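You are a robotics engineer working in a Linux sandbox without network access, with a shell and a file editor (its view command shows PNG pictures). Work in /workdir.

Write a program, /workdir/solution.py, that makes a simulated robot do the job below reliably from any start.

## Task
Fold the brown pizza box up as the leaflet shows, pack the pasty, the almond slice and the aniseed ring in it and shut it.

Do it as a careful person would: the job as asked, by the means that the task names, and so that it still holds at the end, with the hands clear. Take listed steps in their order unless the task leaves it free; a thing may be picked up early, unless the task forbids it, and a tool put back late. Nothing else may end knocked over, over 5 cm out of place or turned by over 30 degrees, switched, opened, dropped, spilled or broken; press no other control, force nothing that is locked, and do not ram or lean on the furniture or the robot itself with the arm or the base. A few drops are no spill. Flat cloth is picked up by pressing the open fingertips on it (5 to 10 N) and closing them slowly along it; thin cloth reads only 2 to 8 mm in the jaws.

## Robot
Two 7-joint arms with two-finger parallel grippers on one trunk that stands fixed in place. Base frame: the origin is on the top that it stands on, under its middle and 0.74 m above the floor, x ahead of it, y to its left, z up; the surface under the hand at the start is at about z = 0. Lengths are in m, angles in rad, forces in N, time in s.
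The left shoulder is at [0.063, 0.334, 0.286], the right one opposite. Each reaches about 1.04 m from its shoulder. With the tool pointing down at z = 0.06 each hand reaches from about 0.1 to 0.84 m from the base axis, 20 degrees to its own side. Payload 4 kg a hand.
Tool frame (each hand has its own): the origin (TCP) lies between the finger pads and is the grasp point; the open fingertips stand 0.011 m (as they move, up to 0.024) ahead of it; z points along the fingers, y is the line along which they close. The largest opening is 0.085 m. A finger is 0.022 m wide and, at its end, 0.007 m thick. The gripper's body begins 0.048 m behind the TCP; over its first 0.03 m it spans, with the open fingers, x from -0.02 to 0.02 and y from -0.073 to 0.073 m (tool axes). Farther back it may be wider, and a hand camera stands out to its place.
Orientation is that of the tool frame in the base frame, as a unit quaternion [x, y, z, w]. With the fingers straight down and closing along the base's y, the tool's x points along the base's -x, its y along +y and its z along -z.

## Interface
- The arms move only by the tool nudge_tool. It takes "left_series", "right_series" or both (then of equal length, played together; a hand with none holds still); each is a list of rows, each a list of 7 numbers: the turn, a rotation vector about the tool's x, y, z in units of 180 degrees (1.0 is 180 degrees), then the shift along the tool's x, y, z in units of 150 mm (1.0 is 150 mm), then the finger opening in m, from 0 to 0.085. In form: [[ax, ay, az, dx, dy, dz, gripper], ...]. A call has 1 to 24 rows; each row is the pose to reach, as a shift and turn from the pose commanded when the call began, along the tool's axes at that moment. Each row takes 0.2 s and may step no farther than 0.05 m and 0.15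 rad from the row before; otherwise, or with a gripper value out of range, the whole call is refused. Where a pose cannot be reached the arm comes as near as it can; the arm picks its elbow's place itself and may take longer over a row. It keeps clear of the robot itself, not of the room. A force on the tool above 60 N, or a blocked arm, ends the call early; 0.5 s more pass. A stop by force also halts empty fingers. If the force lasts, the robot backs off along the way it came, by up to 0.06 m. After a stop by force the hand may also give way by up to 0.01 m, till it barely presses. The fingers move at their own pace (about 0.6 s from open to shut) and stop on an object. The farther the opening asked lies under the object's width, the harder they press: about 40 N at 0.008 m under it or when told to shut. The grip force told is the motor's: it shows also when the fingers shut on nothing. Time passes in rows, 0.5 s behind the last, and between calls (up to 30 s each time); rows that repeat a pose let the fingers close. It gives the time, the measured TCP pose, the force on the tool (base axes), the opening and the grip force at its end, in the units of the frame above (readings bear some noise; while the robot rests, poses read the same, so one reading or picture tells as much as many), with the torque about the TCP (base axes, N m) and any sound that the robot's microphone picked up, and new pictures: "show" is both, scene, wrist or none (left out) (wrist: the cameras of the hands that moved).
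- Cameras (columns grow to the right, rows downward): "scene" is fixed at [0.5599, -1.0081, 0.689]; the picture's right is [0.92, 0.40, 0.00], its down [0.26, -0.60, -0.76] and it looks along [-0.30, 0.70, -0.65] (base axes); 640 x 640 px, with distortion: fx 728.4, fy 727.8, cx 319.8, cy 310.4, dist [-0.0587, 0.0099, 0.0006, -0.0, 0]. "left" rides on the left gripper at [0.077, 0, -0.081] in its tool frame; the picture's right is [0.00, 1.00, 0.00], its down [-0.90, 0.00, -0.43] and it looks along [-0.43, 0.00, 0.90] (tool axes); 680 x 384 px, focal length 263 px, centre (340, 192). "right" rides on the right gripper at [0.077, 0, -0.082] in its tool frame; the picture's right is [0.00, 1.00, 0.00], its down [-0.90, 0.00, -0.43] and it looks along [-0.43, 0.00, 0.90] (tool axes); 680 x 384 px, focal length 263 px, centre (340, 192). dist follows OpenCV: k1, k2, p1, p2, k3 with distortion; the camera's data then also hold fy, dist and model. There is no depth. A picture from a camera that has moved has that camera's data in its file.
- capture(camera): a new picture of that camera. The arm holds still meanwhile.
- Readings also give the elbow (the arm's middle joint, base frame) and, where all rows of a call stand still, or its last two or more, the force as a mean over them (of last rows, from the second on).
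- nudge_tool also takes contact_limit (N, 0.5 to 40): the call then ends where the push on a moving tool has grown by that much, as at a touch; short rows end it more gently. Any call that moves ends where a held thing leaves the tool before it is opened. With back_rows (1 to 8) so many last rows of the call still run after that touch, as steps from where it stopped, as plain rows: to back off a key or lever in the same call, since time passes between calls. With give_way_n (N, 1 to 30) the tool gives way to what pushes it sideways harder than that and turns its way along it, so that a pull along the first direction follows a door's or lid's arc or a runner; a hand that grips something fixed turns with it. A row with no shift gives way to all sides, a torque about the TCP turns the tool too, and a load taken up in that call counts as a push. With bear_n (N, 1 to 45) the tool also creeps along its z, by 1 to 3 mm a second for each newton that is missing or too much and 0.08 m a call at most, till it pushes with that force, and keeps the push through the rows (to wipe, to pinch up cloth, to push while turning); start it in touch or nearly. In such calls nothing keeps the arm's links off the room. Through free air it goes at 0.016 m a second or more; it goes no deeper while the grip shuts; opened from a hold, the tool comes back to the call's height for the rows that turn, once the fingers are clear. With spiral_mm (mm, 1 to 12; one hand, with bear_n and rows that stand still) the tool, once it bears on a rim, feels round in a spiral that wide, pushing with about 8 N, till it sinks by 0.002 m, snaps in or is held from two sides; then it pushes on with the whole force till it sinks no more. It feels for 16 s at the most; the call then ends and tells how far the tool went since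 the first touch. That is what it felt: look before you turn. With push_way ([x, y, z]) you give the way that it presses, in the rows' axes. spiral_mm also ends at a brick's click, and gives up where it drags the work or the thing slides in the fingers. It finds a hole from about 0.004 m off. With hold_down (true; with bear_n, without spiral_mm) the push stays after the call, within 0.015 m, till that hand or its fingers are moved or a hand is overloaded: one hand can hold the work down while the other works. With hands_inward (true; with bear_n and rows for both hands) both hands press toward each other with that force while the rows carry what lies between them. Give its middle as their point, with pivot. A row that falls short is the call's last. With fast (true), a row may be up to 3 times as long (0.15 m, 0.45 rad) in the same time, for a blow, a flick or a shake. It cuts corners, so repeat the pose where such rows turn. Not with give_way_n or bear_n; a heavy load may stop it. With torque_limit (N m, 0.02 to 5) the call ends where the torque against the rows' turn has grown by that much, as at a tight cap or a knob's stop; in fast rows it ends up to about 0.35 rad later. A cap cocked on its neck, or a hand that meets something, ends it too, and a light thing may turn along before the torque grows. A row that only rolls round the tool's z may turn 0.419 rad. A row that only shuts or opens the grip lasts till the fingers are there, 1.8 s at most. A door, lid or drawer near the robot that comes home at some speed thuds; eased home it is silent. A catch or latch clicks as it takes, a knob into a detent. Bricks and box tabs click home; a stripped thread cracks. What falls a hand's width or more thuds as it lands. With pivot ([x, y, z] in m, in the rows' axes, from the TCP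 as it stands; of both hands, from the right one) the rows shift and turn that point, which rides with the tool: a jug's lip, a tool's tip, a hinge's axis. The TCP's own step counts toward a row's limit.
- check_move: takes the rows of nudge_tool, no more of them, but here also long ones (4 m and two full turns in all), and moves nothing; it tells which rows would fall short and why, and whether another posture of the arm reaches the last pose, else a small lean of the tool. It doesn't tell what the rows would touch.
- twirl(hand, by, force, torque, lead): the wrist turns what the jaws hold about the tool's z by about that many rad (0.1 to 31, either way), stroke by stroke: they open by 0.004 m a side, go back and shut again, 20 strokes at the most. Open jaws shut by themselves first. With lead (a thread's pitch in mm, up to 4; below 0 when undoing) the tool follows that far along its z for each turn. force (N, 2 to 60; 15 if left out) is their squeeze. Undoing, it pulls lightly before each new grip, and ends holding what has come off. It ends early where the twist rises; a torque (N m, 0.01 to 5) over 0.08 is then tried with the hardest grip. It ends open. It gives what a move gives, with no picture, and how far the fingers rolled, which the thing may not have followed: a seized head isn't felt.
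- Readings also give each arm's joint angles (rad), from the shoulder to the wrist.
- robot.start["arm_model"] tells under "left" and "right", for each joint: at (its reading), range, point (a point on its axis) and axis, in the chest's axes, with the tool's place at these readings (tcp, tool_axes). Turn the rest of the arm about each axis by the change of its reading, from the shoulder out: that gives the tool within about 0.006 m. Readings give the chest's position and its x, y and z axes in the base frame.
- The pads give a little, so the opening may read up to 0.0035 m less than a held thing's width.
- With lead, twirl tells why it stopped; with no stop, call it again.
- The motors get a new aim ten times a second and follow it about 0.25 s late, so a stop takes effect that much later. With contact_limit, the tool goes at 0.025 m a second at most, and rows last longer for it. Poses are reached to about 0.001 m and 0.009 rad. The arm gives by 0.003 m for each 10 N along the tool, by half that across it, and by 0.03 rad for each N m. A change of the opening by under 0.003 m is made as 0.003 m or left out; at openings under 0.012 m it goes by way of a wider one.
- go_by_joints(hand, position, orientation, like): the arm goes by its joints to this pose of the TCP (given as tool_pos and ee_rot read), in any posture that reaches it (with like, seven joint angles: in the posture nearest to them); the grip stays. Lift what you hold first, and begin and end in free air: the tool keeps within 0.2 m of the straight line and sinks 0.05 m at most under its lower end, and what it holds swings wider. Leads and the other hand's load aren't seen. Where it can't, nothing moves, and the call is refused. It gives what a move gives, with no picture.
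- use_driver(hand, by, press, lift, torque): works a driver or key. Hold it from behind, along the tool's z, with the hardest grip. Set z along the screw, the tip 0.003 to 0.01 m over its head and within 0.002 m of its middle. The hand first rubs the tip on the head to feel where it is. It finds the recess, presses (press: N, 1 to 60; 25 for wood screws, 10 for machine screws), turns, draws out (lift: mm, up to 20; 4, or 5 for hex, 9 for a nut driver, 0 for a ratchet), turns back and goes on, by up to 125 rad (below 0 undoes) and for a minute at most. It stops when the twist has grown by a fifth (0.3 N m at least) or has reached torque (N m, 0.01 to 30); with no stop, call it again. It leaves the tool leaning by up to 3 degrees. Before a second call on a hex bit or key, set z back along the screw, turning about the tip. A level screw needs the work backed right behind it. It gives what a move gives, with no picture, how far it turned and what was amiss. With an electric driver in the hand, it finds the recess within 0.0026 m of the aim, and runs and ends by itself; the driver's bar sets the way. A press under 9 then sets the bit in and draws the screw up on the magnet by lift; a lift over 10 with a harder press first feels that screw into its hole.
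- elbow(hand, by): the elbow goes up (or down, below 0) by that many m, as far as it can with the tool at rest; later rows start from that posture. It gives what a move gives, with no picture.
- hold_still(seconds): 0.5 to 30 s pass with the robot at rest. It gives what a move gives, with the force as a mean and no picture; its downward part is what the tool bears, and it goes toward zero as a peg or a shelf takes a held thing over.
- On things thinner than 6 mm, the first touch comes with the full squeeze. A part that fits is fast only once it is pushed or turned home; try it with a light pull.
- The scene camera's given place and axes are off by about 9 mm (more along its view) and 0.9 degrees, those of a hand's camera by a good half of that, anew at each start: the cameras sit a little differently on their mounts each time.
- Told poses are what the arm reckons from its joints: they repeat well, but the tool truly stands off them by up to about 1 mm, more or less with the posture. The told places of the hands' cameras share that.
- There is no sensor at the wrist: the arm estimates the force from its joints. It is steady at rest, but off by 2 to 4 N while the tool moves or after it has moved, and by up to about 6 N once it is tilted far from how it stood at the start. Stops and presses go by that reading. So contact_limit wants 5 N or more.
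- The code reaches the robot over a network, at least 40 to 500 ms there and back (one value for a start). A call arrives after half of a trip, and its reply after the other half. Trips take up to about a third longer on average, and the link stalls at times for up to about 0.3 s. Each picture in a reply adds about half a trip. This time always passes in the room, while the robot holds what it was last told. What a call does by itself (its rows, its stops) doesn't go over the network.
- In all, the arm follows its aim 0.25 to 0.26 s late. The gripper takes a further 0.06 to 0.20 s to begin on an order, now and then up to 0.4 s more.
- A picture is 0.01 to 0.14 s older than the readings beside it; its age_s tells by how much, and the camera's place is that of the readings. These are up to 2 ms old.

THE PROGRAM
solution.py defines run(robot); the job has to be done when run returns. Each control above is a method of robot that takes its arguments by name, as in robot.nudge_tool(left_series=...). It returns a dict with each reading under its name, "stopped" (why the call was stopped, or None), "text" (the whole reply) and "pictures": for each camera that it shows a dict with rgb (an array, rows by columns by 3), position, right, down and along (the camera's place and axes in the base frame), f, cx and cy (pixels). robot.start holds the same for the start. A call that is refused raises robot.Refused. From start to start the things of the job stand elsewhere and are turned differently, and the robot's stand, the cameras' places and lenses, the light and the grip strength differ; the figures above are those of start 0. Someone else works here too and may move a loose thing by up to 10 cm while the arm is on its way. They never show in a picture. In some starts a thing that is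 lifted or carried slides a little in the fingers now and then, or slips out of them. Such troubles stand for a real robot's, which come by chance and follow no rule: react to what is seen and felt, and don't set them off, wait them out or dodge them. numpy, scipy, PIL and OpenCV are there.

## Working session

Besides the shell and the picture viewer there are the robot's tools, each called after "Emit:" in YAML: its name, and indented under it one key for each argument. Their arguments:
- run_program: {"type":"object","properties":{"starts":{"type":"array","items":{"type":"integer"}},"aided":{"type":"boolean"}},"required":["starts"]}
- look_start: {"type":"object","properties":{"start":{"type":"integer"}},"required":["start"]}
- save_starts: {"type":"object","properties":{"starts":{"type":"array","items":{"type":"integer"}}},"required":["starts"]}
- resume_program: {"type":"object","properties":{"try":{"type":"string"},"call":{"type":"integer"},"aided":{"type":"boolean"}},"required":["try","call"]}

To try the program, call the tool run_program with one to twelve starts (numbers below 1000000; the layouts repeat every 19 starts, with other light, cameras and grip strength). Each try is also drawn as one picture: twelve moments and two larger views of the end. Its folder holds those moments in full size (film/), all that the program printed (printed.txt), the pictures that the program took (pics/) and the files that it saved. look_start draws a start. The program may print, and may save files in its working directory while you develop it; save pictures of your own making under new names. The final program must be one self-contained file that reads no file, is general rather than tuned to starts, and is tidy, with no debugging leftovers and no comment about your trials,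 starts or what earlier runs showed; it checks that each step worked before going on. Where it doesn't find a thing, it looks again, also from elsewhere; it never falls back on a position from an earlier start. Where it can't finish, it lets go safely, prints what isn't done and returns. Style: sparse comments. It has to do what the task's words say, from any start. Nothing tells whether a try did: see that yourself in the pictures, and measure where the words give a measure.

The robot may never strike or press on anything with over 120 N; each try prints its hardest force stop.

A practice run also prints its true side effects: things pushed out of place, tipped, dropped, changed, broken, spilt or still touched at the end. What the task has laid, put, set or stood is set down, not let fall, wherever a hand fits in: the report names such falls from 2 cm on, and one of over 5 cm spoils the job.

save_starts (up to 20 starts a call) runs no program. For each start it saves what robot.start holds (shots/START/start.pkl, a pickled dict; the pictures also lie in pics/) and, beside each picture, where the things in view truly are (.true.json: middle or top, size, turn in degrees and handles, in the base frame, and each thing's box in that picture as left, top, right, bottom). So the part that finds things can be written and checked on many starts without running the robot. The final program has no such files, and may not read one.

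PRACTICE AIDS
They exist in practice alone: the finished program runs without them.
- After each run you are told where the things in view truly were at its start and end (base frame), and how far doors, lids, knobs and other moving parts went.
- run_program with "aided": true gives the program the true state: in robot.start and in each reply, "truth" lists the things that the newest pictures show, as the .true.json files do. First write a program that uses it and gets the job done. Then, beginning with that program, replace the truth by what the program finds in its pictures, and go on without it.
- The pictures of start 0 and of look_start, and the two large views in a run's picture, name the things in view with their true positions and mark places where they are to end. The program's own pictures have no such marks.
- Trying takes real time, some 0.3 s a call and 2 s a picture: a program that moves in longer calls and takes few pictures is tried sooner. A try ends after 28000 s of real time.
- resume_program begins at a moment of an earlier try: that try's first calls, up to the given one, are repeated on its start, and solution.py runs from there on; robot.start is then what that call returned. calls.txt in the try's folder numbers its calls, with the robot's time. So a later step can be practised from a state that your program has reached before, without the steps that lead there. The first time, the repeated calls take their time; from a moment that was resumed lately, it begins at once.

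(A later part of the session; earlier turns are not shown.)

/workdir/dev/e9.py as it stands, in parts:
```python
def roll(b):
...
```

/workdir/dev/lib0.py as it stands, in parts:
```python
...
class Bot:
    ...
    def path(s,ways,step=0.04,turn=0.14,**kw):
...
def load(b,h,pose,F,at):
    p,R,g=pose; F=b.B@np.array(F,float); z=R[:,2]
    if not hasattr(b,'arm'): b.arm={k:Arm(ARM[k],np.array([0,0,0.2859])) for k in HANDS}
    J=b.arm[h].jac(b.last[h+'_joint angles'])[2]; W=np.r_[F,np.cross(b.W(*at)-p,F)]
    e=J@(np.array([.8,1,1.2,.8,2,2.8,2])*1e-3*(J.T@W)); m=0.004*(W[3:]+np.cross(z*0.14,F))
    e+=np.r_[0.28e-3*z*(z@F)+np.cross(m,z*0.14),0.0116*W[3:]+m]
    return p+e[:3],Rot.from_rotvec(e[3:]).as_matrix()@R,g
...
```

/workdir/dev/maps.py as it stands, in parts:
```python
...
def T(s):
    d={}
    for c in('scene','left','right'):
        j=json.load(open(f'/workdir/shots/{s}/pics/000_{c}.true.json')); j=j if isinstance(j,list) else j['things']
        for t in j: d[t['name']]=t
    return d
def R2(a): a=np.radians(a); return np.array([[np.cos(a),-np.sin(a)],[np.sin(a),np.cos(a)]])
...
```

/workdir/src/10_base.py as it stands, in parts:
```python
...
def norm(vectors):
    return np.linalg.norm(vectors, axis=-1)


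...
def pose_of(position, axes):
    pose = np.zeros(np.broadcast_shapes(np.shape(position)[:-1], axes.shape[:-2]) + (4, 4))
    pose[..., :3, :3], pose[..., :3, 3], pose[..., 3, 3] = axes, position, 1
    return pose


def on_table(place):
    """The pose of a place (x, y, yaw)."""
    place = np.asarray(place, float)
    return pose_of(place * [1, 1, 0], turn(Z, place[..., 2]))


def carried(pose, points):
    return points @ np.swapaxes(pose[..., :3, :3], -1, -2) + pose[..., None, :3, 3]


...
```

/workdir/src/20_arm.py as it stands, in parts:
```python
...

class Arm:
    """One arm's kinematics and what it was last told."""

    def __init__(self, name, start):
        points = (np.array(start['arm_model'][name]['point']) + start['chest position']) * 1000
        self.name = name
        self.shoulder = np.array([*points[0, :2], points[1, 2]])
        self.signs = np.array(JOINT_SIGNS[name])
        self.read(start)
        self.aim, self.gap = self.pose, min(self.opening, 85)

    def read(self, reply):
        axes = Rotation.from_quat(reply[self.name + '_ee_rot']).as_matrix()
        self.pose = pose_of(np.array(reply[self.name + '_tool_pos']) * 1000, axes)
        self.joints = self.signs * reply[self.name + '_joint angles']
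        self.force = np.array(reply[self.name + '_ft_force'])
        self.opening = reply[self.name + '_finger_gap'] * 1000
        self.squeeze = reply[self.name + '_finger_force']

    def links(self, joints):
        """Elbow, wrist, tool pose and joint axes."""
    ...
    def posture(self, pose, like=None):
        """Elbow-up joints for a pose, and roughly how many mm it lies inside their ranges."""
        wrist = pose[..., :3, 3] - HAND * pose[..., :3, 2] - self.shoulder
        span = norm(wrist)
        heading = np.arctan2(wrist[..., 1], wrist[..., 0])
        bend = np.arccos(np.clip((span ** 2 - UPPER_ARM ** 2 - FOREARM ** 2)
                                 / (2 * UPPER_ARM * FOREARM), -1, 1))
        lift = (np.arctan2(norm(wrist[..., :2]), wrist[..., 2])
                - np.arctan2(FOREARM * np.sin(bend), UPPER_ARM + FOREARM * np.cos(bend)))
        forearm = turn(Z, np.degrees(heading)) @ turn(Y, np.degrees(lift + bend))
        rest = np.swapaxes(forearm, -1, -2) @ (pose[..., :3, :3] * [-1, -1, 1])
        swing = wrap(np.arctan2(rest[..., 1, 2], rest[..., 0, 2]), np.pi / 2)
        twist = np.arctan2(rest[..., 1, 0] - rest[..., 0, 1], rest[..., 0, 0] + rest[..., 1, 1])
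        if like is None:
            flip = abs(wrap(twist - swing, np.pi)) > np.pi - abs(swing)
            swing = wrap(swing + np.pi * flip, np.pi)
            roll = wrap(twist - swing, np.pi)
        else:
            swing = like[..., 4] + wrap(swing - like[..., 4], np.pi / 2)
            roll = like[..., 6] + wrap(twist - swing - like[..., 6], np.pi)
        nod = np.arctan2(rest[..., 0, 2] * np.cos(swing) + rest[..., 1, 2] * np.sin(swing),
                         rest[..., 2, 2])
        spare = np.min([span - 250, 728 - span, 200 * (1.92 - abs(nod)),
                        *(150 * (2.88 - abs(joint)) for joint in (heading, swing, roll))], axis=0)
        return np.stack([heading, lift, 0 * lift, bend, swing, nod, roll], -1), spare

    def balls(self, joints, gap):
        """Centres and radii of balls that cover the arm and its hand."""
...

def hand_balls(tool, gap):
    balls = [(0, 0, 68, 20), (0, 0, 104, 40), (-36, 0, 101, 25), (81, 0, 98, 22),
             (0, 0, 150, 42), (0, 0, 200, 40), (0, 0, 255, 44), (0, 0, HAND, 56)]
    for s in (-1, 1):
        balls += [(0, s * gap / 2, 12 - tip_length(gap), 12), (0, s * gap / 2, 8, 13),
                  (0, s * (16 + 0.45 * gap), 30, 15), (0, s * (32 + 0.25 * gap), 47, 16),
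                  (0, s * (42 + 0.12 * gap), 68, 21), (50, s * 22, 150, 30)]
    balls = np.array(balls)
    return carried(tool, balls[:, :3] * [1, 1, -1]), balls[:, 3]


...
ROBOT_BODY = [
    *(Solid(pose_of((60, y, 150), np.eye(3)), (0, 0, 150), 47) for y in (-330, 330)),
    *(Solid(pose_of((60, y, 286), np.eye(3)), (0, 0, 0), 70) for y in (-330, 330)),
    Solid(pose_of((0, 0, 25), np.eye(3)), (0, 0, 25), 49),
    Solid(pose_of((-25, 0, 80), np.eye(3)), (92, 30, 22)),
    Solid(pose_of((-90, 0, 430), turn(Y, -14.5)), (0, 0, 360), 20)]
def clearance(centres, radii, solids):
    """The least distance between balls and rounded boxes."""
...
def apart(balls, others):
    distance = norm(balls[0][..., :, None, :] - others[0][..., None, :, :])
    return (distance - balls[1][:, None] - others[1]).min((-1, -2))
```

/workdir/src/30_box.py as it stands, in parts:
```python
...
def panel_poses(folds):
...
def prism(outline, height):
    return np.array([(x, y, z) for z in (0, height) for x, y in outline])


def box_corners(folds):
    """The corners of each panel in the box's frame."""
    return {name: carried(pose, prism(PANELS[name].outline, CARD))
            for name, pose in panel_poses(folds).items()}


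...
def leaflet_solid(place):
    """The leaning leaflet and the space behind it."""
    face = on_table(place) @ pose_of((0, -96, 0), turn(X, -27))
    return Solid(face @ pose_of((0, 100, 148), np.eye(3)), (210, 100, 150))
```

View /workdir/pics/a.png

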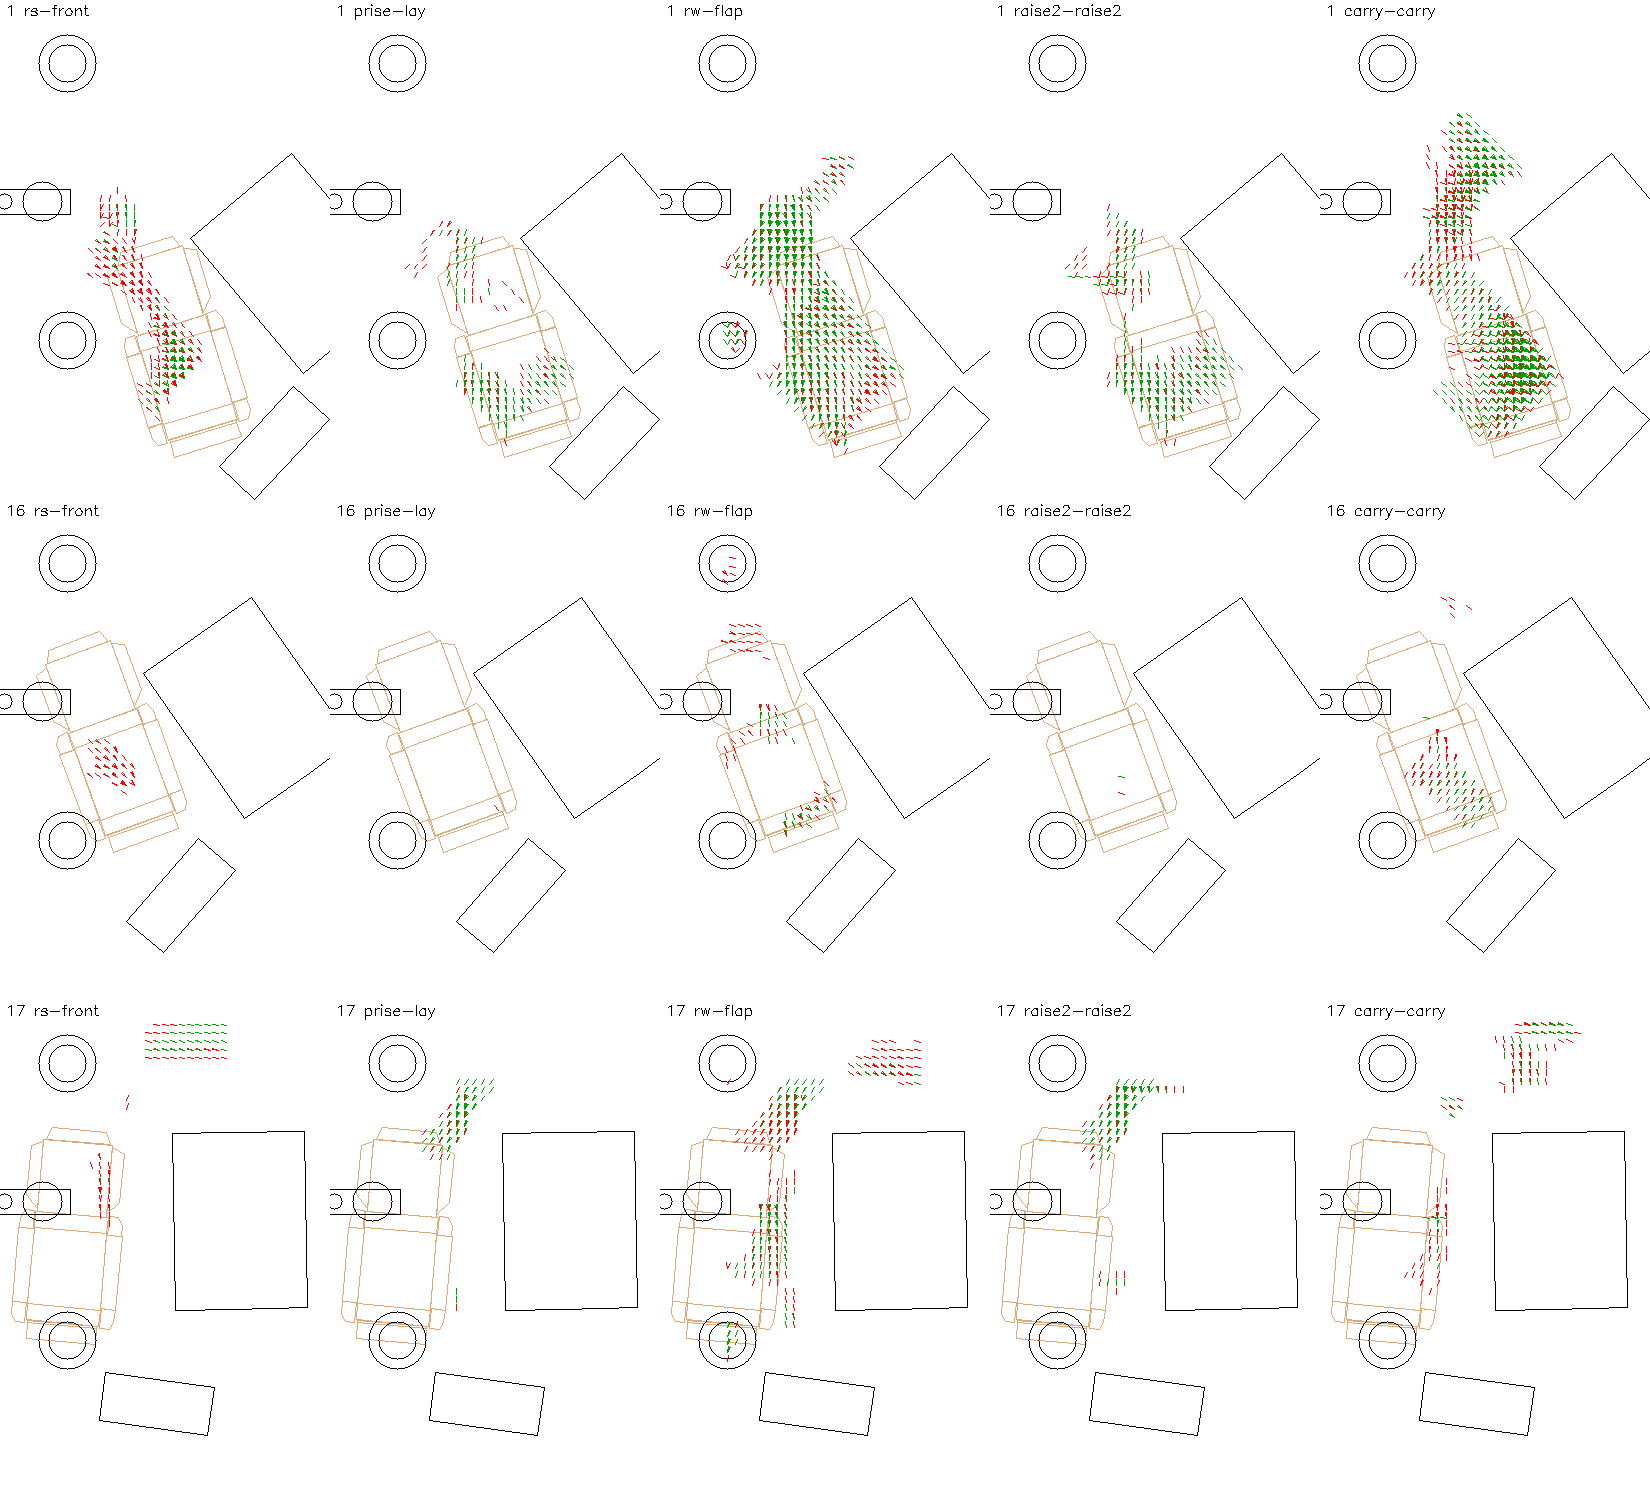

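```bash
cd /workdir
cat > src/60_see.py <<'E'
# ---------------------------------------------------------------- seeing

class View:
    """A picture, sorted by colour, and where it was taken from."""

    def __init__(self, camera, picture, mounts):
        self.camera, self.mounts = camera, mounts
        self.told = pose_of(np.array(picture['position']) * 1000,
                            np.column_stack([picture[axis] for axis in ('right', 'down', 'along')]))
        self.focal = np.array([picture['f'], picture.get('fy', picture['f'])])
        self.centre = np.array([picture['cx'], picture['cy']]) - 0.5
        self.distortion = picture.get('dist')
        red, green, blue = np.moveaxis(picture['rgb'].astype(np.float32) + 6, -1, 0)
        self.warmth = (red - blue) / (red + blue)
        self.light = (red + green + blue) / 3
        smooth = cv2.GaussianBlur(self.warmth, (0, 0), 0.8)
        lit = cv2.GaussianBlur(self.light, (0, 0), 0.8) > 30
        self.blue, self.brown = lit & (smooth < -0.17), lit & (smooth > 0.17)
        self.white = (self.light > 90) & (abs(smooth) < 0.15)

    @property
    def pose(self):
        mount = self.mounts[self.camera]
        return self.told @ pose_of(mount[:3], Rotation.from_rotvec(np.radians(mount[3:])).as_matrix())

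    def pixels(self, points):
        pose = self.pose
        local = (points - pose[:3, 3]) @ pose[:3, :3]
        slope = np.clip(local[..., :2] / np.maximum(local[..., 2:], 1), -8, 8)
        if self.distortion is not None:
            k1, k2, p1, p2, k3 = self.distortion
            square = np.minimum((slope ** 2).sum(-1, keepdims=True), 1)
            slope = (slope * (1 + square * (k1 + square * (k2 + square * k3)) + 2 * slope @ [[p2], [p1]])
                     + square * [p2, p1])
        return slope * self.focal + self.centre

    def cover(self, bodies):
        """The pixels covered by convex bodies, each given by its corners."""
        mask = np.zeros(self.warmth.shape, np.uint8)
        for corners in bodies:
            cv2.fillConvexPoly(mask, cv2.convexHull(np.int32(16 * self.pixels(corners))), 1, shift=4)
        return mask > 0


def sample(image, pixels, order=0):
    return ndimage.map_coordinates(np.float32(image), [pixels[..., 1], pixels[..., 0]], order=order)


def grid_around(place, reach, steps):
    axes = [centre + step * np.arange(-(far // step), far // step + 1)
            for centre, far, step in zip(place, reach, steps)]
    return np.stack(np.meshgrid(*axes, indexing='ij'), -1)


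def search(place, reach, probes):
    """The place where points that go with a thing collect the most from their images."""
    steps = np.array([12, 12, 5.0])
    for _ in range(3):
        places = grid_around(place, reach, steps).reshape(-1, 3)
        scores = np.concatenate([
            sum(sample(image, view.pixels(carried(on_table(some), points))).mean(1)
                for view, image, points in probes)
            for some in np.array_split(places, len(places) // 4000 + 1)])
        place, reach, steps = places[scores.argmax()], steps * 1.5, steps / 3
    return place, scores.max()


def outline_marks(view, place, folds, reach):
    """Points of the box's silhouette, each with the card's edge seen near it and its normal."""
    poses = {name: on_table(place) @ pose for name, pose in panel_poses(folds).items()}
    bodies = {name: carried(pose, prism(PANELS[name].outline, CARD)) for name, pose in poses.items()}
    covered = view.cover(bodies.values())
    offsets = np.arange(-reach - 2.5, reach + 3, 0.5)
    marks = []
    for name, pose in poses.items():
        eye = (view.pose[:3, 3] - pose[:3, 3]) @ pose[:3, :3]
        outline = PANELS[name].outline
        for a, b in zip(outline, np.roll(outline, -1, 0)):
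            count, along = int(norm(b - a) / 4) - 1, np.r_[b - a, 0] / norm(b - a)
            if count < 1:
                continue
            facing = (eye[:2] - a) @ [along[1], -along[0]] > 0
            points = np.c_[np.linspace(a, b, count + 2)[1:-1], np.full(count, CARD * (facing != (eye[2] > 0)))]
            pixels = view.pixels(carried(pose, points))
            normals = (view.pixels(carried(pose, points + along)) - pixels)[:, ::-1] * [1, -1]
            outward = np.sign(((pixels - view.pixels(bodies[name].mean(0))) * normals).sum(1))
            normals *= (outward / (norm(normals) + 1e-9))[:, None]
            line = pixels[:, None] + offsets[:, None] * normals[:, None]
            warmth = sample(view.warmth, line, 1)
            fall = (warmth[:, 4:-6] - warmth[:, 6:-4]) * (
                sample(view.brown, line[:, :-10]) * sample(view.blue, line[:, 10:]))
            for i in np.flatnonzero((fall.max(1) > 0.06) & (sample(covered, pixels + 3.5 * normals) == 0)):
                k = fall[i].argmax()
                ramp = warmth[i, k:k + 11]
                share = np.clip((ramp - ramp[-1]) / max(ramp[0] - ramp[-1], 0.1), 0, 1)
                marks.append((name, points[i], line[i, k] + (share.sum() - 0.5) / 2 * normals[i], normals[i]))
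    return marks


def fit_box(views, place, folds, doubts, cameras=(), reaches=(12, 6, 3)):
    """Fits the place, the doubtful folds and the named cameras' mounts to the box's outline.

    Gives the place, the folds and the doubt that is left about the place.
    """
    mounts, order = views[0].mounts, list(PANELS)
    guess = np.r_[place, [folds.get(name, 0) for name in doubts], np.zeros(6 * len(cameras))]
    spread = np.r_[20, 20, 10, list(doubts.values()), [5, 5, 5, 0.6, 0.6, 0.6] * len(cameras)]

    def unpack(values):
        mounts.update(zip(cameras, values[3 + len(doubts):].reshape(-1, 6)))
        return values[:3], {**folds, **dict(zip(doubts, values[3:]))}

    def misses(values):
        place, folds = unpack(values)
        poses = on_table(place) @ np.array(list(panel_poses(folds).values()))
        miss = np.concatenate([[]] + [
            ((view.pixels(carried(poses[panels], points[:, None])[:, 0]) - edges) * normals).sum(1)
            for view, panels, points, edges, normals in found])
        return np.r_[np.sign(miss) * np.sqrt(np.log1p((4 * miss / reach) ** 2)), (values - guess) / spread]

    values = guess
    for reach in reaches:
        found = []
        for view in views:
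            if marks := outline_marks(view, *unpack(values), reach):
                names, *rest = zip(*marks)
                found.append((view, [order.index(name) for name in names], *map(np.array, rest)))
        result = optimize.least_squares(misses, values, x_scale=spread, max_nfev=25, ftol=1e-4)
        values = result.x
    left = np.sqrt(np.diag(np.linalg.inv(result.jac.T @ result.jac)))
    return *unpack(values), max(left[0], left[1], 3 * left[2])


E
cat > dev/v0.py <<'E'
import sys,pickle,time,glob,json
sys.path.insert(0,'/workdir/dev')
exec(''.join(open(f).read() for f in sorted(glob.glob('/workdir/src/*.py'))))
from maps import T
np.set_printoptions(precision=2,suppress=True,linewidth=200)
def pl(t): return np.array([t['centre'][0]*1e3,t['centre'][1]*1e3,t['yaw']])
def mounts0(): return {k:np.zeros(6) for k in ('left','right','scene')}
def loadview(f,M):
    j=json.load(open(f[:-4]+'.json')); j['rgb']=cv2.imread(f)[...,::-1]; v=View(f.split('_')[-1][:-4],j,M); v.rgb=j['rgb']; v.f=f; return v
def draw(v,place,folds,k=2):
    im=cv2.resize(v.rgb[...,::-1],None,fx=k,fy=k,interpolation=cv2.INTER_CUBIC)
    for c in box_corners(folds).values(): cv2.polylines(im,[np.int32(16*((v.pixels(carried(on_table(place),c[len(c)//2:]))+.5)*k-.5))],1,(0,255,0),1,cv2.LINE_AA,4)
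    return im
E
cat > dev/v1.py <<'E'
exec(open('/workdir/dev/v0.py').read())
acc=[]
for s in (17,4):
    M=mounts0(); V=[loadview(f,M) for f in sorted(glob.glob(f'runs/036_start{s}/pics/*.png'))]
    p0=pl(T(s)['brown pizza box']); t=time.time()
    p,_,d=fit_box(V,p0+[4,-4,1],{},{},list(M),(14,7,3,3)); print(p0,p,d,M,time.time()-t)
    g=np.stack([*np.meshgrid(np.arange(-130,130,.33),np.arange(-182,340,.33),indexing='ij')],-1); P=carried(on_table(p),np.concatenate([g,g[...,:1]*0+2.8],-1))
    if s==4:
        v=V[7]; uv=np.float32(v.pixels(P)); im=cv2.remap(v.rgb[...,::-1].copy(),uv[...,0],uv[...,1],cv2.INTER_CUBIC); print(v.f)
        for pn in PANELS.values(): cv2.polylines(im,[np.int32(16*(pn.outline[:,::-1]+[182,130])/.33)],1,(0,255,0),1,cv2.LINE_AA,4)
        cv2.imwrite('pics/a.png',im)
    print([len(outline_marks(v,p,{},3)) for v in V])
E
python3 dev/v1.py
```

```text
[  60. -160.   -5.] [  62.38 -160.53   -4.94] 0.29189758505712526 {'left': array([ 0.5 ,  2.23, -2.28,  0.16,  0.33, -0.03]), 'right': array([ 0.65, -4.56, -4.45,  0.29,  0.12,  0.17]), 'scene': array([0., 0., 0., 0., 0., 0.])} 1.638641357421875
[0, 0, 0, 99, 5, 6, 8, 0, 0, 101, 142, 78, 0]
[ 279. -443.   69.] [ 279.72 -440.53   68.91] 0.1065427683009179 {'left': array([ 0.17, -3.7 , -4.51,  0.62, -0.24,  0.07]), 'right': array([ 1.35,  2.44, -7.23, -0.1 ,  0.02,  0.29]), 'scene': array([ 0.81,  0.22, -7.18,  0.52,  0.07, -0.11])} 1.892016887664795
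runs/036_start4/pics/015_right.png
[76, 86, 216, 114, 183, 171, 166, 108, 193, 155, 79, 162, 221]
```

View /workdir/pics/a.png

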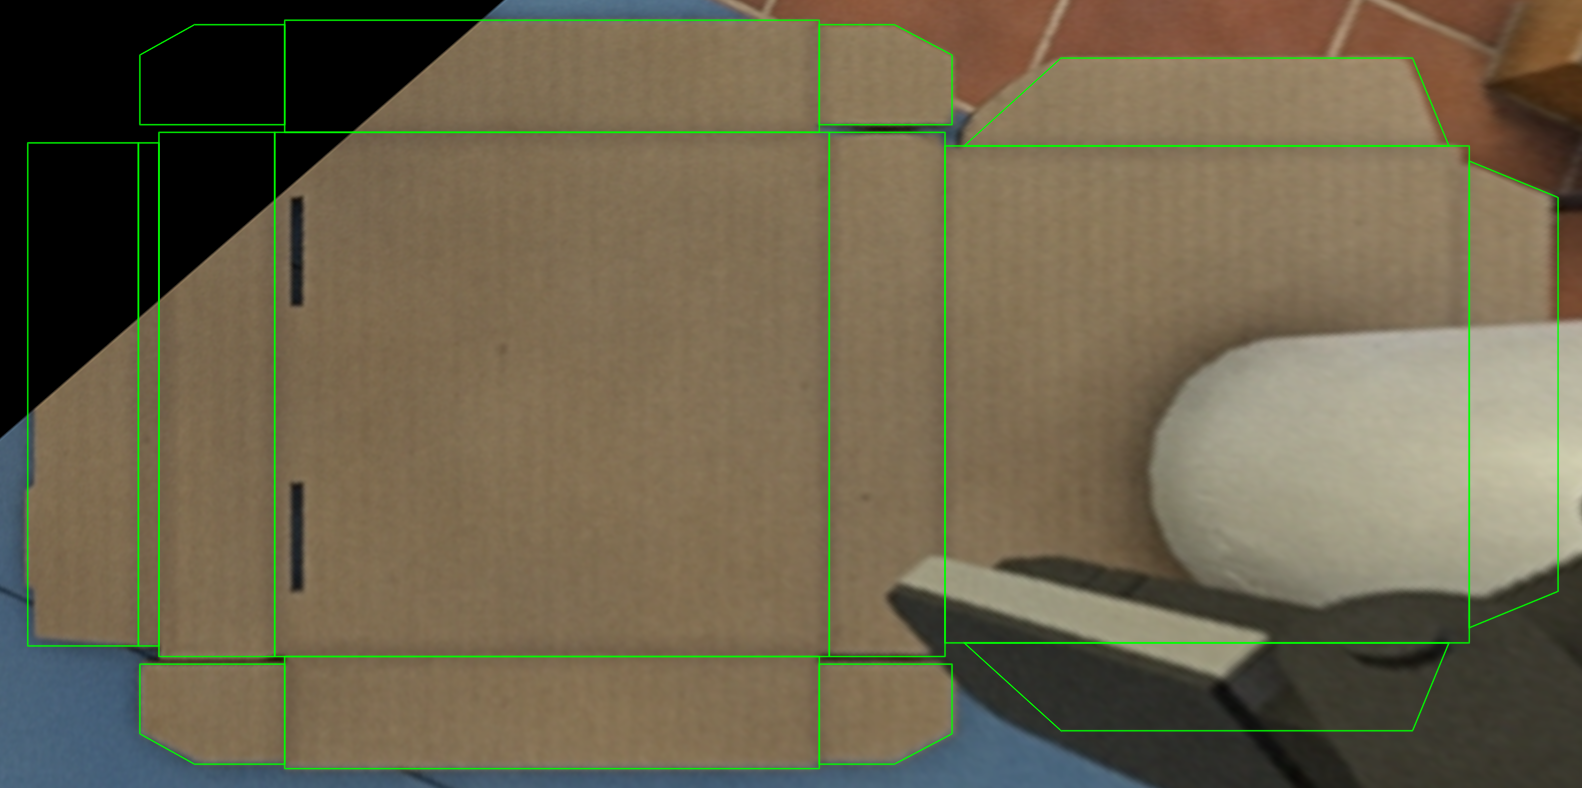

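```bash
cd /workdir; cat > dev/v2.py <<'E'
exec(open('/workdir/dev/v0.py').read())
rng=np.random.default_rng(0)
def stats(v,d):
    out=''
    rgb=v.rgb.astype(float)+6; red=(rgb[...,0]-rgb[...,1])/(rgb[...,0]+rgb[...,1])
    sets={'card':carried(on_table(pl(d['brown pizza box'])),rng.uniform([-80,-160,3],[80,300,3],(500,3)))}
    if 'baking board' in d: sets['board']=carried(on_table(pl(d['baking board'])),rng.uniform([45,-125,12],[53,125,12],(200,3)))
    if 'brown pizza box leaflet' in d: sets['leaf']=carried(leaflet_solid(pl(d['brown pizza box leaflet'])).pose,rng.uniform([-200,-100,-140],[200,-100,140],(300,3)))
    for n,P in sets.items():
        px=v.pixels(P); ok=sample(v.light,px)>45
        if ok.mean()>.3: out+=f" {n} {np.median(sample(v.warmth,px)[ok]):.2f} {np.median(sample(red,px)[ok]):.2f} {np.median(sample(v.light,px)[ok]):.0f}"
    out+=f" blue {np.median(v.warmth[v.blue]):.2f} {np.median(red[v.blue]):.2f} {np.median(v.light[v.blue]):.0f}"
    return out
for f in sorted(glob.glob('runs/036_start17/pics/*.png'))[3:12]: print(f[-13:-4],stats(loadview(f,mounts0()),T(17)))
for s in range(0,19,2):
    for c in ('right','scene'): print(s,c,stats(loadview(f'shots/{s}/pics/000_{c}.png',mounts0()),T(s)))
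E
python3 dev/v2.py; python3 - <<'E'
import sys; sys.path.insert(0,'/workdir/dev')
from maps import *
acc={}
for s in range(19):
    d=T(s); B=d['brown pizza box']
    for n,t in d.items():
        if 'pivot' in t: acc.setdefault(n,[]).append(np.r_[(np.array(t['centre'][:2])-B['centre'][:2])@R2(B['yaw']),(np.array(t['pivot'][:2])-B['centre'][:2])@R2(B['yaw']),t['size']]*1e3)
for n,a in acc.items(): print(n[16:],len(a),np.mean(a,0).round(1))
E
```

```text
/003_left  board 0.29 0.13 71 leaf 0.01 -0.01 178 blue -0.26 -0.15 99
006_right  card 0.14 0.04 132 board 0.23 0.11 81 leaf -0.03 -0.03 227 blue -0.26 -0.16 125
009_right  card 0.14 0.04 129 board 0.25 0.11 83 leaf -0.02 -0.03 137 blue -0.27 -0.17 129
012_right  board 0.22 0.09 84 blue -0.27 -0.16 130
015_right  card 0.08 0.01 146 board 0.23 0.10 95 blue -0.26 -0.16 145
017_right  card 0.14 0.04 131 board 0.22 0.10 83 leaf 0.05 -0.01 55 blue -0.25 -0.16 132
/020_left  card 0.19 0.07 105 board 0.27 0.13 67 leaf 0.03 0.00 174 blue -0.24 -0.14 102
/023_left  card 0.18 0.07 110 leaf 0.01 -0.00 185 blue -0.25 -0.14 106
/026_left  board 0.28 0.13 76 leaf 0.00 -0.01 190 blue -0.25 -0.14 111
0 right  board 0.39 0.19 93 blue -0.18 -0.10 115
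0 scene  card 0.23 0.10 128 board 0.35 0.17 84 leaf 0.08 0.03 174 blue -0.19 -0.11 125
2 right  card 0.22 0.10 115 board 0.31 0.16 71 leaf 0.01 0.01 199 blue -0.23 -0.12 112
2 scene  card 0.20 0.08 95 board -0.06 -0.02 71 leaf 0.02 0.00 155 blue -0.24 -0.14 95
4 right  card 0.21 0.08 119 board 0.29 0.14 78 blue -0.22 -0.13 116
4 scene  card 0.20 0.09 104 board 0.01 0.02 70 leaf 0.03 0.01 159 blue -0.23 -0.13 100
6 right  board 0.34 0.16 82 blue -0.18 -0.11 116
6 scene  card 0.24 0.10 105 board -0.18 -0.10 96 leaf 0.08 0.03 191 blue -0.19 -0.11 104
8 right  card 0.22 0.09 98 board 0.26 0.13 78 blue -0.22 -0.13 95
8 scene  card 0.21 0.09 105 board 0.30 0.14 78 leaf 0.03 0.01 152 blue -0.22 -0.13 104
10 right  blue -0.21 -0.11 99
10 scene  card 0.17 0.07 88 leaf -0.03 -0.01 146 blue -0.26 -0.14 89
12 right  card 0.15 0.05 108 board 0.22 0.10 73 leaf -0.05 -0.04 181 blue -0.28 -0.16 106
12 scene  card 0.20 0.08 108 board 0.28 0.14 73 leaf 0.02 0.01 185 blue -0.23 -0.13 105
14 right  card 0.12 0.04 130 board 0.21 0.10 89 leaf -0.04 -0.02 210 blue -0.30 -0.17 126
14 scene  card 0.14 0.06 118 board -0.29 -0.15 112 leaf 0.00 -0.01 205 blue -0.28 -0.15 114
16 right  board 0.37 0.20 86 blue -0.19 -0.09 114
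16 scene  card 0.25 0.12 124 board 0.32 0.16 87 leaf 0.03 0.02 196 blue -0.20 -0.10 124
18 right  card 0.24 0.11 104 board 0.33 0.17 69 leaf 0.03 0.02 157 blue -0.19 -0.10 101
18 scene  card 0.24 0.11 87 board -0.19 -0.10 70 leaf 0.03 0.02 140 blue -0.20 -0.11 85Traceback (most recent call last):
  File "<stdin>", line 7, in <module>
KeyError: 'size'
```

```bash
cd /workdir; python3 - <<'E'
import glob,pickle,numpy as np,re
Q=[];txt=set()
for f in sorted(glob.glob('runs/*/log.pkl')):
    for r in pickle.load(open(f,'rb')):
        Q+=[r['left_joint angles'],r['right_joint angles']]
        for l in r['text'].split('\n'):
            if not l.startswith(('t:','left_','right_','chest','left joints','right joints')):
                k=re.sub(r'[-\d.]+','#',l)[:260]
                if k not in txt: txt.add(k); print(f[5:8],r['stopped'],'|',l[:330],np.round(r['left_joint angles'],2) if 'reach' in l else '',np.round(r['right_joint angles'],2) if 'reach' in l else '')
Q=np.abs(Q); print(Q.max(0),Q.min(0))
E
```

```text
011 stopped in row 13 (right hand): the force on the tool passed its limit at 63 N (the readings are from after the stop); the commanded pose is now the measured one | stops so far: 1, the hardest at 63 N  
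011 stopped in row 13 (right hand): the force on the tool passed its limit at 63 N (the readings are from after the stop); the commanded pose is now the measured one | stopped in row 13 (right hand): the force on the tool passed its limit at 63 N (the readings are from after the stop); the commanded pose is now the measured one  
012 stopped in row 4 (left hand): the held thing left the tool; the commanded pose is now the measured one | stopped in row 4 (left hand): the held thing left the tool; the commanded pose is now the measured one  
013 None | left hand out of reach, approached as far as the arm can: row 9 (row 9: the arm would meet the robot's body; short by 0.021 m and 0.0 rad) [ 1.21  0.85 -0.35  1.55  0.97  0.39  2.18] [-0.68  0.68 -0.18  2.09 -0.12  0.58 -0.62]
015 stopped in row 6 (right hand): the held thing left the tool; the commanded pose is now the measured one | stopped in row 6 (right hand): the held thing left the tool; the commanded pose is now the measured one  
021 None | heard: click, click  
022 None | left hand out of reach, approached as far as the arm can: row 8 (row 8: joint 7 at its end (1 is at the shoulder); short by 0.008 m and 0.122 rad) [ 0.62  1.46 -1.76  1.65  1.53  1.76  3.06] [-0.6   0.83 -0.4   2.35 -0.61  0.42 -0.39]
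025 stopped in row 1 (left hand): the force on the tool passed its limit at 64 N (the readings are from after the stop); the commanded pose is now the measured one | stopped in row 1 (left hand): the force on the tool passed its limit at 64 N (the readings are from after the stop); the commanded pose is now the measured one  
025 stopped in row 2 (left hand): the arm was blocked; the commanded pose is now the measured one | stopped in row 2 (left hand): the arm was blocked; the commanded pose is now the measured one  
026 stopped in row 13 (left hand): the arm was blocked; the commanded pose is now the measured one | stops so far: 1  
034 None | right hand out of reach, approached as far as the arm can: row 14 (row 14: the arm would meet the robot's body; short by 0.018 m and 0.0 rad) [ 0.5   0.79 -0.22  1.8   1.36 -0.69  0.83] [-1.02 -0.07  0.1   2.53 -0.37  1.15  1.57]
034 None | right hand out of reach, approached as far as the arm can: row 1 (row 1: joint 4 at its end (1 is at the shoulder); short by 0.005 m and 0.0 rad) [ 0.53  0.77 -0.23  1.85  1.28 -0.67  0.9 ] [-1.94  0.02 -0.91  2.53 -0.43  1.05  1.56]
[2.318 1.56  1.765 2.534 2.71  1.812 3.081] [0.059 0.019 0.    0.021 0.002 0.    0.005]
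```

```bash
cd /workdir; python3 - <<'E'
s=open('src/20_arm.py').read()
s=s.replace('''        spare = np.min([span - 250, 728 - span, 200 * (1.92 - abs(nod)),
                        *(150 * (2.88 - abs(joint)) for joint in (heading, swing, roll))], axis=0)
        return np.stack([heading, lift, 0 * lift, bend, swing, nod, roll], -1), spare
''','''        joints = np.stack([heading, lift, 0 * lift, bend, swing, nod, roll], -1)
        return joints, joint_room(joints)

    def jacobian(self, joints):
        """The tool's pose and its motion by joint, in m and rad."""
        elbow, wrist, tool, axes = self.links(joints)
        levers = (tool[:3, 3] - [self.shoulder, self.shoulder, elbow, elbow, wrist, wrist, wrist]) / 1000
        return tool, np.hstack([np.cross(axes, levers), axes]).T

    def follow(self, joints, poses):
        """The joints that the arm takes on its way through some poses."""
        passed = []
        for pose in poses:
            for _ in range(30):
                tool, jacobian = self.jacobian(joints)
                miss = np.r_[(pose - tool)[:3, 3] / 1000,
                             Rotation.from_matrix(pose[:3, :3] @ tool[:3, :3].T).as_rotvec()]
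                change = jacobian.T @ np.linalg.solve(jacobian @ jacobian.T + 1e-4 * np.eye(6), miss)
                joints = joints + change / max(1, norm(change) / 0.1)
                if norm(change) < 0.03:
                    break
            passed.append(joints)
        return np.array(passed)

    def loaded(self, pose, force, at):
        """The pose to ask for so that the springy arm stands at pose and pushes at a point."""
        jacobian, along = self.jacobian(self.joints)[1], pose[:3, 2]
        wrench = np.r_[force, np.cross(at - pose[:3, 3], force) / 1000]
        give = jacobian @ (JOINT_GIVE * (jacobian.T @ wrench))
        flange = 0.004 * (wrench[3:] + np.cross(0.14 * along, force))
        shift = 1000 * give[:3] + 0.28 * along * (along @ force) + np.cross(flange, 140 * along)
        twist = Rotation.from_rotvec(give[3:] + 0.0116 * wrench[3:] + flange)
        return pose_of(pose[:3, 3] + shift, twist.as_matrix() @ pose[:3, :3])
''')
s=s.replace('''def hand_balls(''','''def joint_room(joints):
    """Roughly how many mm the tool can go before a joint reaches its end."""
    ends = np.array([2.95, 2.1, 2.95, 2.52, 2.95, 1.97, 2.95])
    room = ((ends - abs(joints)) * [150, 300, 150, 310, 150, 200, 150]).min(-1)
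    return np.minimum(room, 90 * (joints[..., 3] * abs(joints[..., 3]) - 0.07))


def hand_balls(''')
s=s.replace('''

class Arm:''','''JOINT_GIVE = np.array([0.8, 1, 1.2, 0.8, 2, 2.8, 2]) / 1000  # rad for each N m


class Arm:''')
s=s.replace("and roughly how many mm it lies inside their ranges","and the room that they leave")
open('src/20_arm.py','w').write(s)
s=open('src/60_see.py').read()
a=s.index("        red, green, blue = np.moveaxis"); b=s.index("    @property")
s=s[:a]+'''        colours = np.float32(picture['rgb']) + 6
        bluish = (colours[..., 2] > 1.25 * colours[..., 0]) & (colours[..., 1] > 40)
        if bluish.mean() > 0.005:
            colours *= TABLE_COLOUR / np.median(colours[bluish], axis=0)
        red, green, blue = np.moveaxis(colours, -1, 0)
        self.warmth, self.light = (red - blue) / (red + blue), (red + green + blue) / 3
        warmth, light = (cv2.GaussianBlur(image, (0, 0), 0.8) for image in (self.warmth, self.light))
        self.blue, self.brown = (light > 30) & (warmth < -0.12), (light > 30) & (warmth > 0.11)
        self.white = (light > 110) & (abs(warmth) < 0.09)

'''+s[b:]
s=s.replace("class View:","TABLE_COLOUR = np.float32([75, 100, 125])\n\n\nclass View:")
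open('src/60_see.py','w').write(s)
E
cat > /tmp/t.py <<'E'
exec(open('/workdir/dev/v0.py').read())
st=pickle.load(open(f'/workdir/shots/1/start.pkl','rb')); A=[Arm(h,st) for h in ('left','right')]
for ql,qr in (([1.21,0.85,-0.35,1.55,0.97,0.39,2.18],[-0.68,0.68,-0.18,2.09,-0.12,0.58,-0.62]),([0.5,0.79,-0.22,1.8,1.36,-0.69,0.83],[-1.02,-0.07,0.1,2.53,-0.37,1.15,1.57])):
    B=[a.balls(a.signs*q,0) for a,q in zip(A,(ql,qr))]; print(apart(*B),[[clearance(*b,[s]).round() for s in ROBOT_BODY] for b in B])
r=[]
for f in sorted(glob.glob('runs/*/log.pkl')):
    for x in pickle.load(open(f,'rb')):
        B=[a.balls(a.signs*x[a.name+'_joint angles'],x[a.name+'_finger_gap']*1e3) for a in A]; r.append((apart(*B),min(clearance(*b,ROBOT_BODY) for b in B)))
print(np.sort(np.array(r),0)[:12].T)
E
python3 /tmp/t.py | sed 's/np.float64//g'
```

```text
111.63788894997481 [[(11.0), (62.0), (26.0), (48.0), (210.0), (192.0), (192.0)], [(61.0), (644.0), (48.0), (623.0), (460.0), (439.0), (384.0)]]
214.71009291458887 [[(276.0), (62.0), (257.0), (48.0), (344.0), (305.0), (293.0)], [(10.0), (571.0), (-12.0), (551.0), (327.0), (307.0), (276.0)]]
[[  4.43   6.41  12.18  13.16  16.39  20.77  22.34  28.05  28.1   28.52  29.31  31.23]
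 [-12.24   7.53   8.17   9.52  10.27  12.23  15.65  16.32  23.22  24.52  25.26  25.26]]
```

```bash
cd /workdir; sed -i 's/(0, 0, 150), 47) for y/(0, 0, 150), 54) for y/' src/20_arm.py; ls runs/033_start1/pics/*right.png | tail -3; cat > /tmp/t.py <<'E'
exec(open('/workdir/dev/v0.py').read())
out=[]
for f,s in (('runs/036_start17/pics/006_right.png',17),('runs/036_start4/pics/017_right.png',4),('shots/0/pics/000_right.png',0)):
    v=loadview(f,mounts0()); g=np.stack(np.meshgrid(np.arange(-75,75,.5),np.arange(-145,145,.5),[25]),-1)[:,:,0]
    uv=np.float32(v.pixels(carried(on_table(pl(T(s)['baking board'])),g))); R=lambda i:cv2.remap(i,uv[...,0],uv[...,1],cv2.INTER_CUBIC)
    out+=[R(v.rgb[...,::-1].copy()),cv2.applyColorMap(np.uint8(np.clip(R(v.warmth*v.light)*4,0,255)),cv2.COLORMAP_JET)]
a=np.hstack(out); b=cv2.imread(sorted(glob.glob('runs/033_start1/pics/*right.png'))[-3]); c=cv2.imread(sorted(glob.glob('runs/029_start1/pics/*right.png'))[-1])
cv2.imwrite('pics/a.png',np.vstack([a,np.pad(np.hstack([b,c]),((0,0),(0,440),(0,0)))]))
E
python3 /tmp/t.py
```

```text
runs/033_start1/pics/217_right.png
runs/033_start1/pics/243_right.png
runs/033_start1/pics/271_right.png
```

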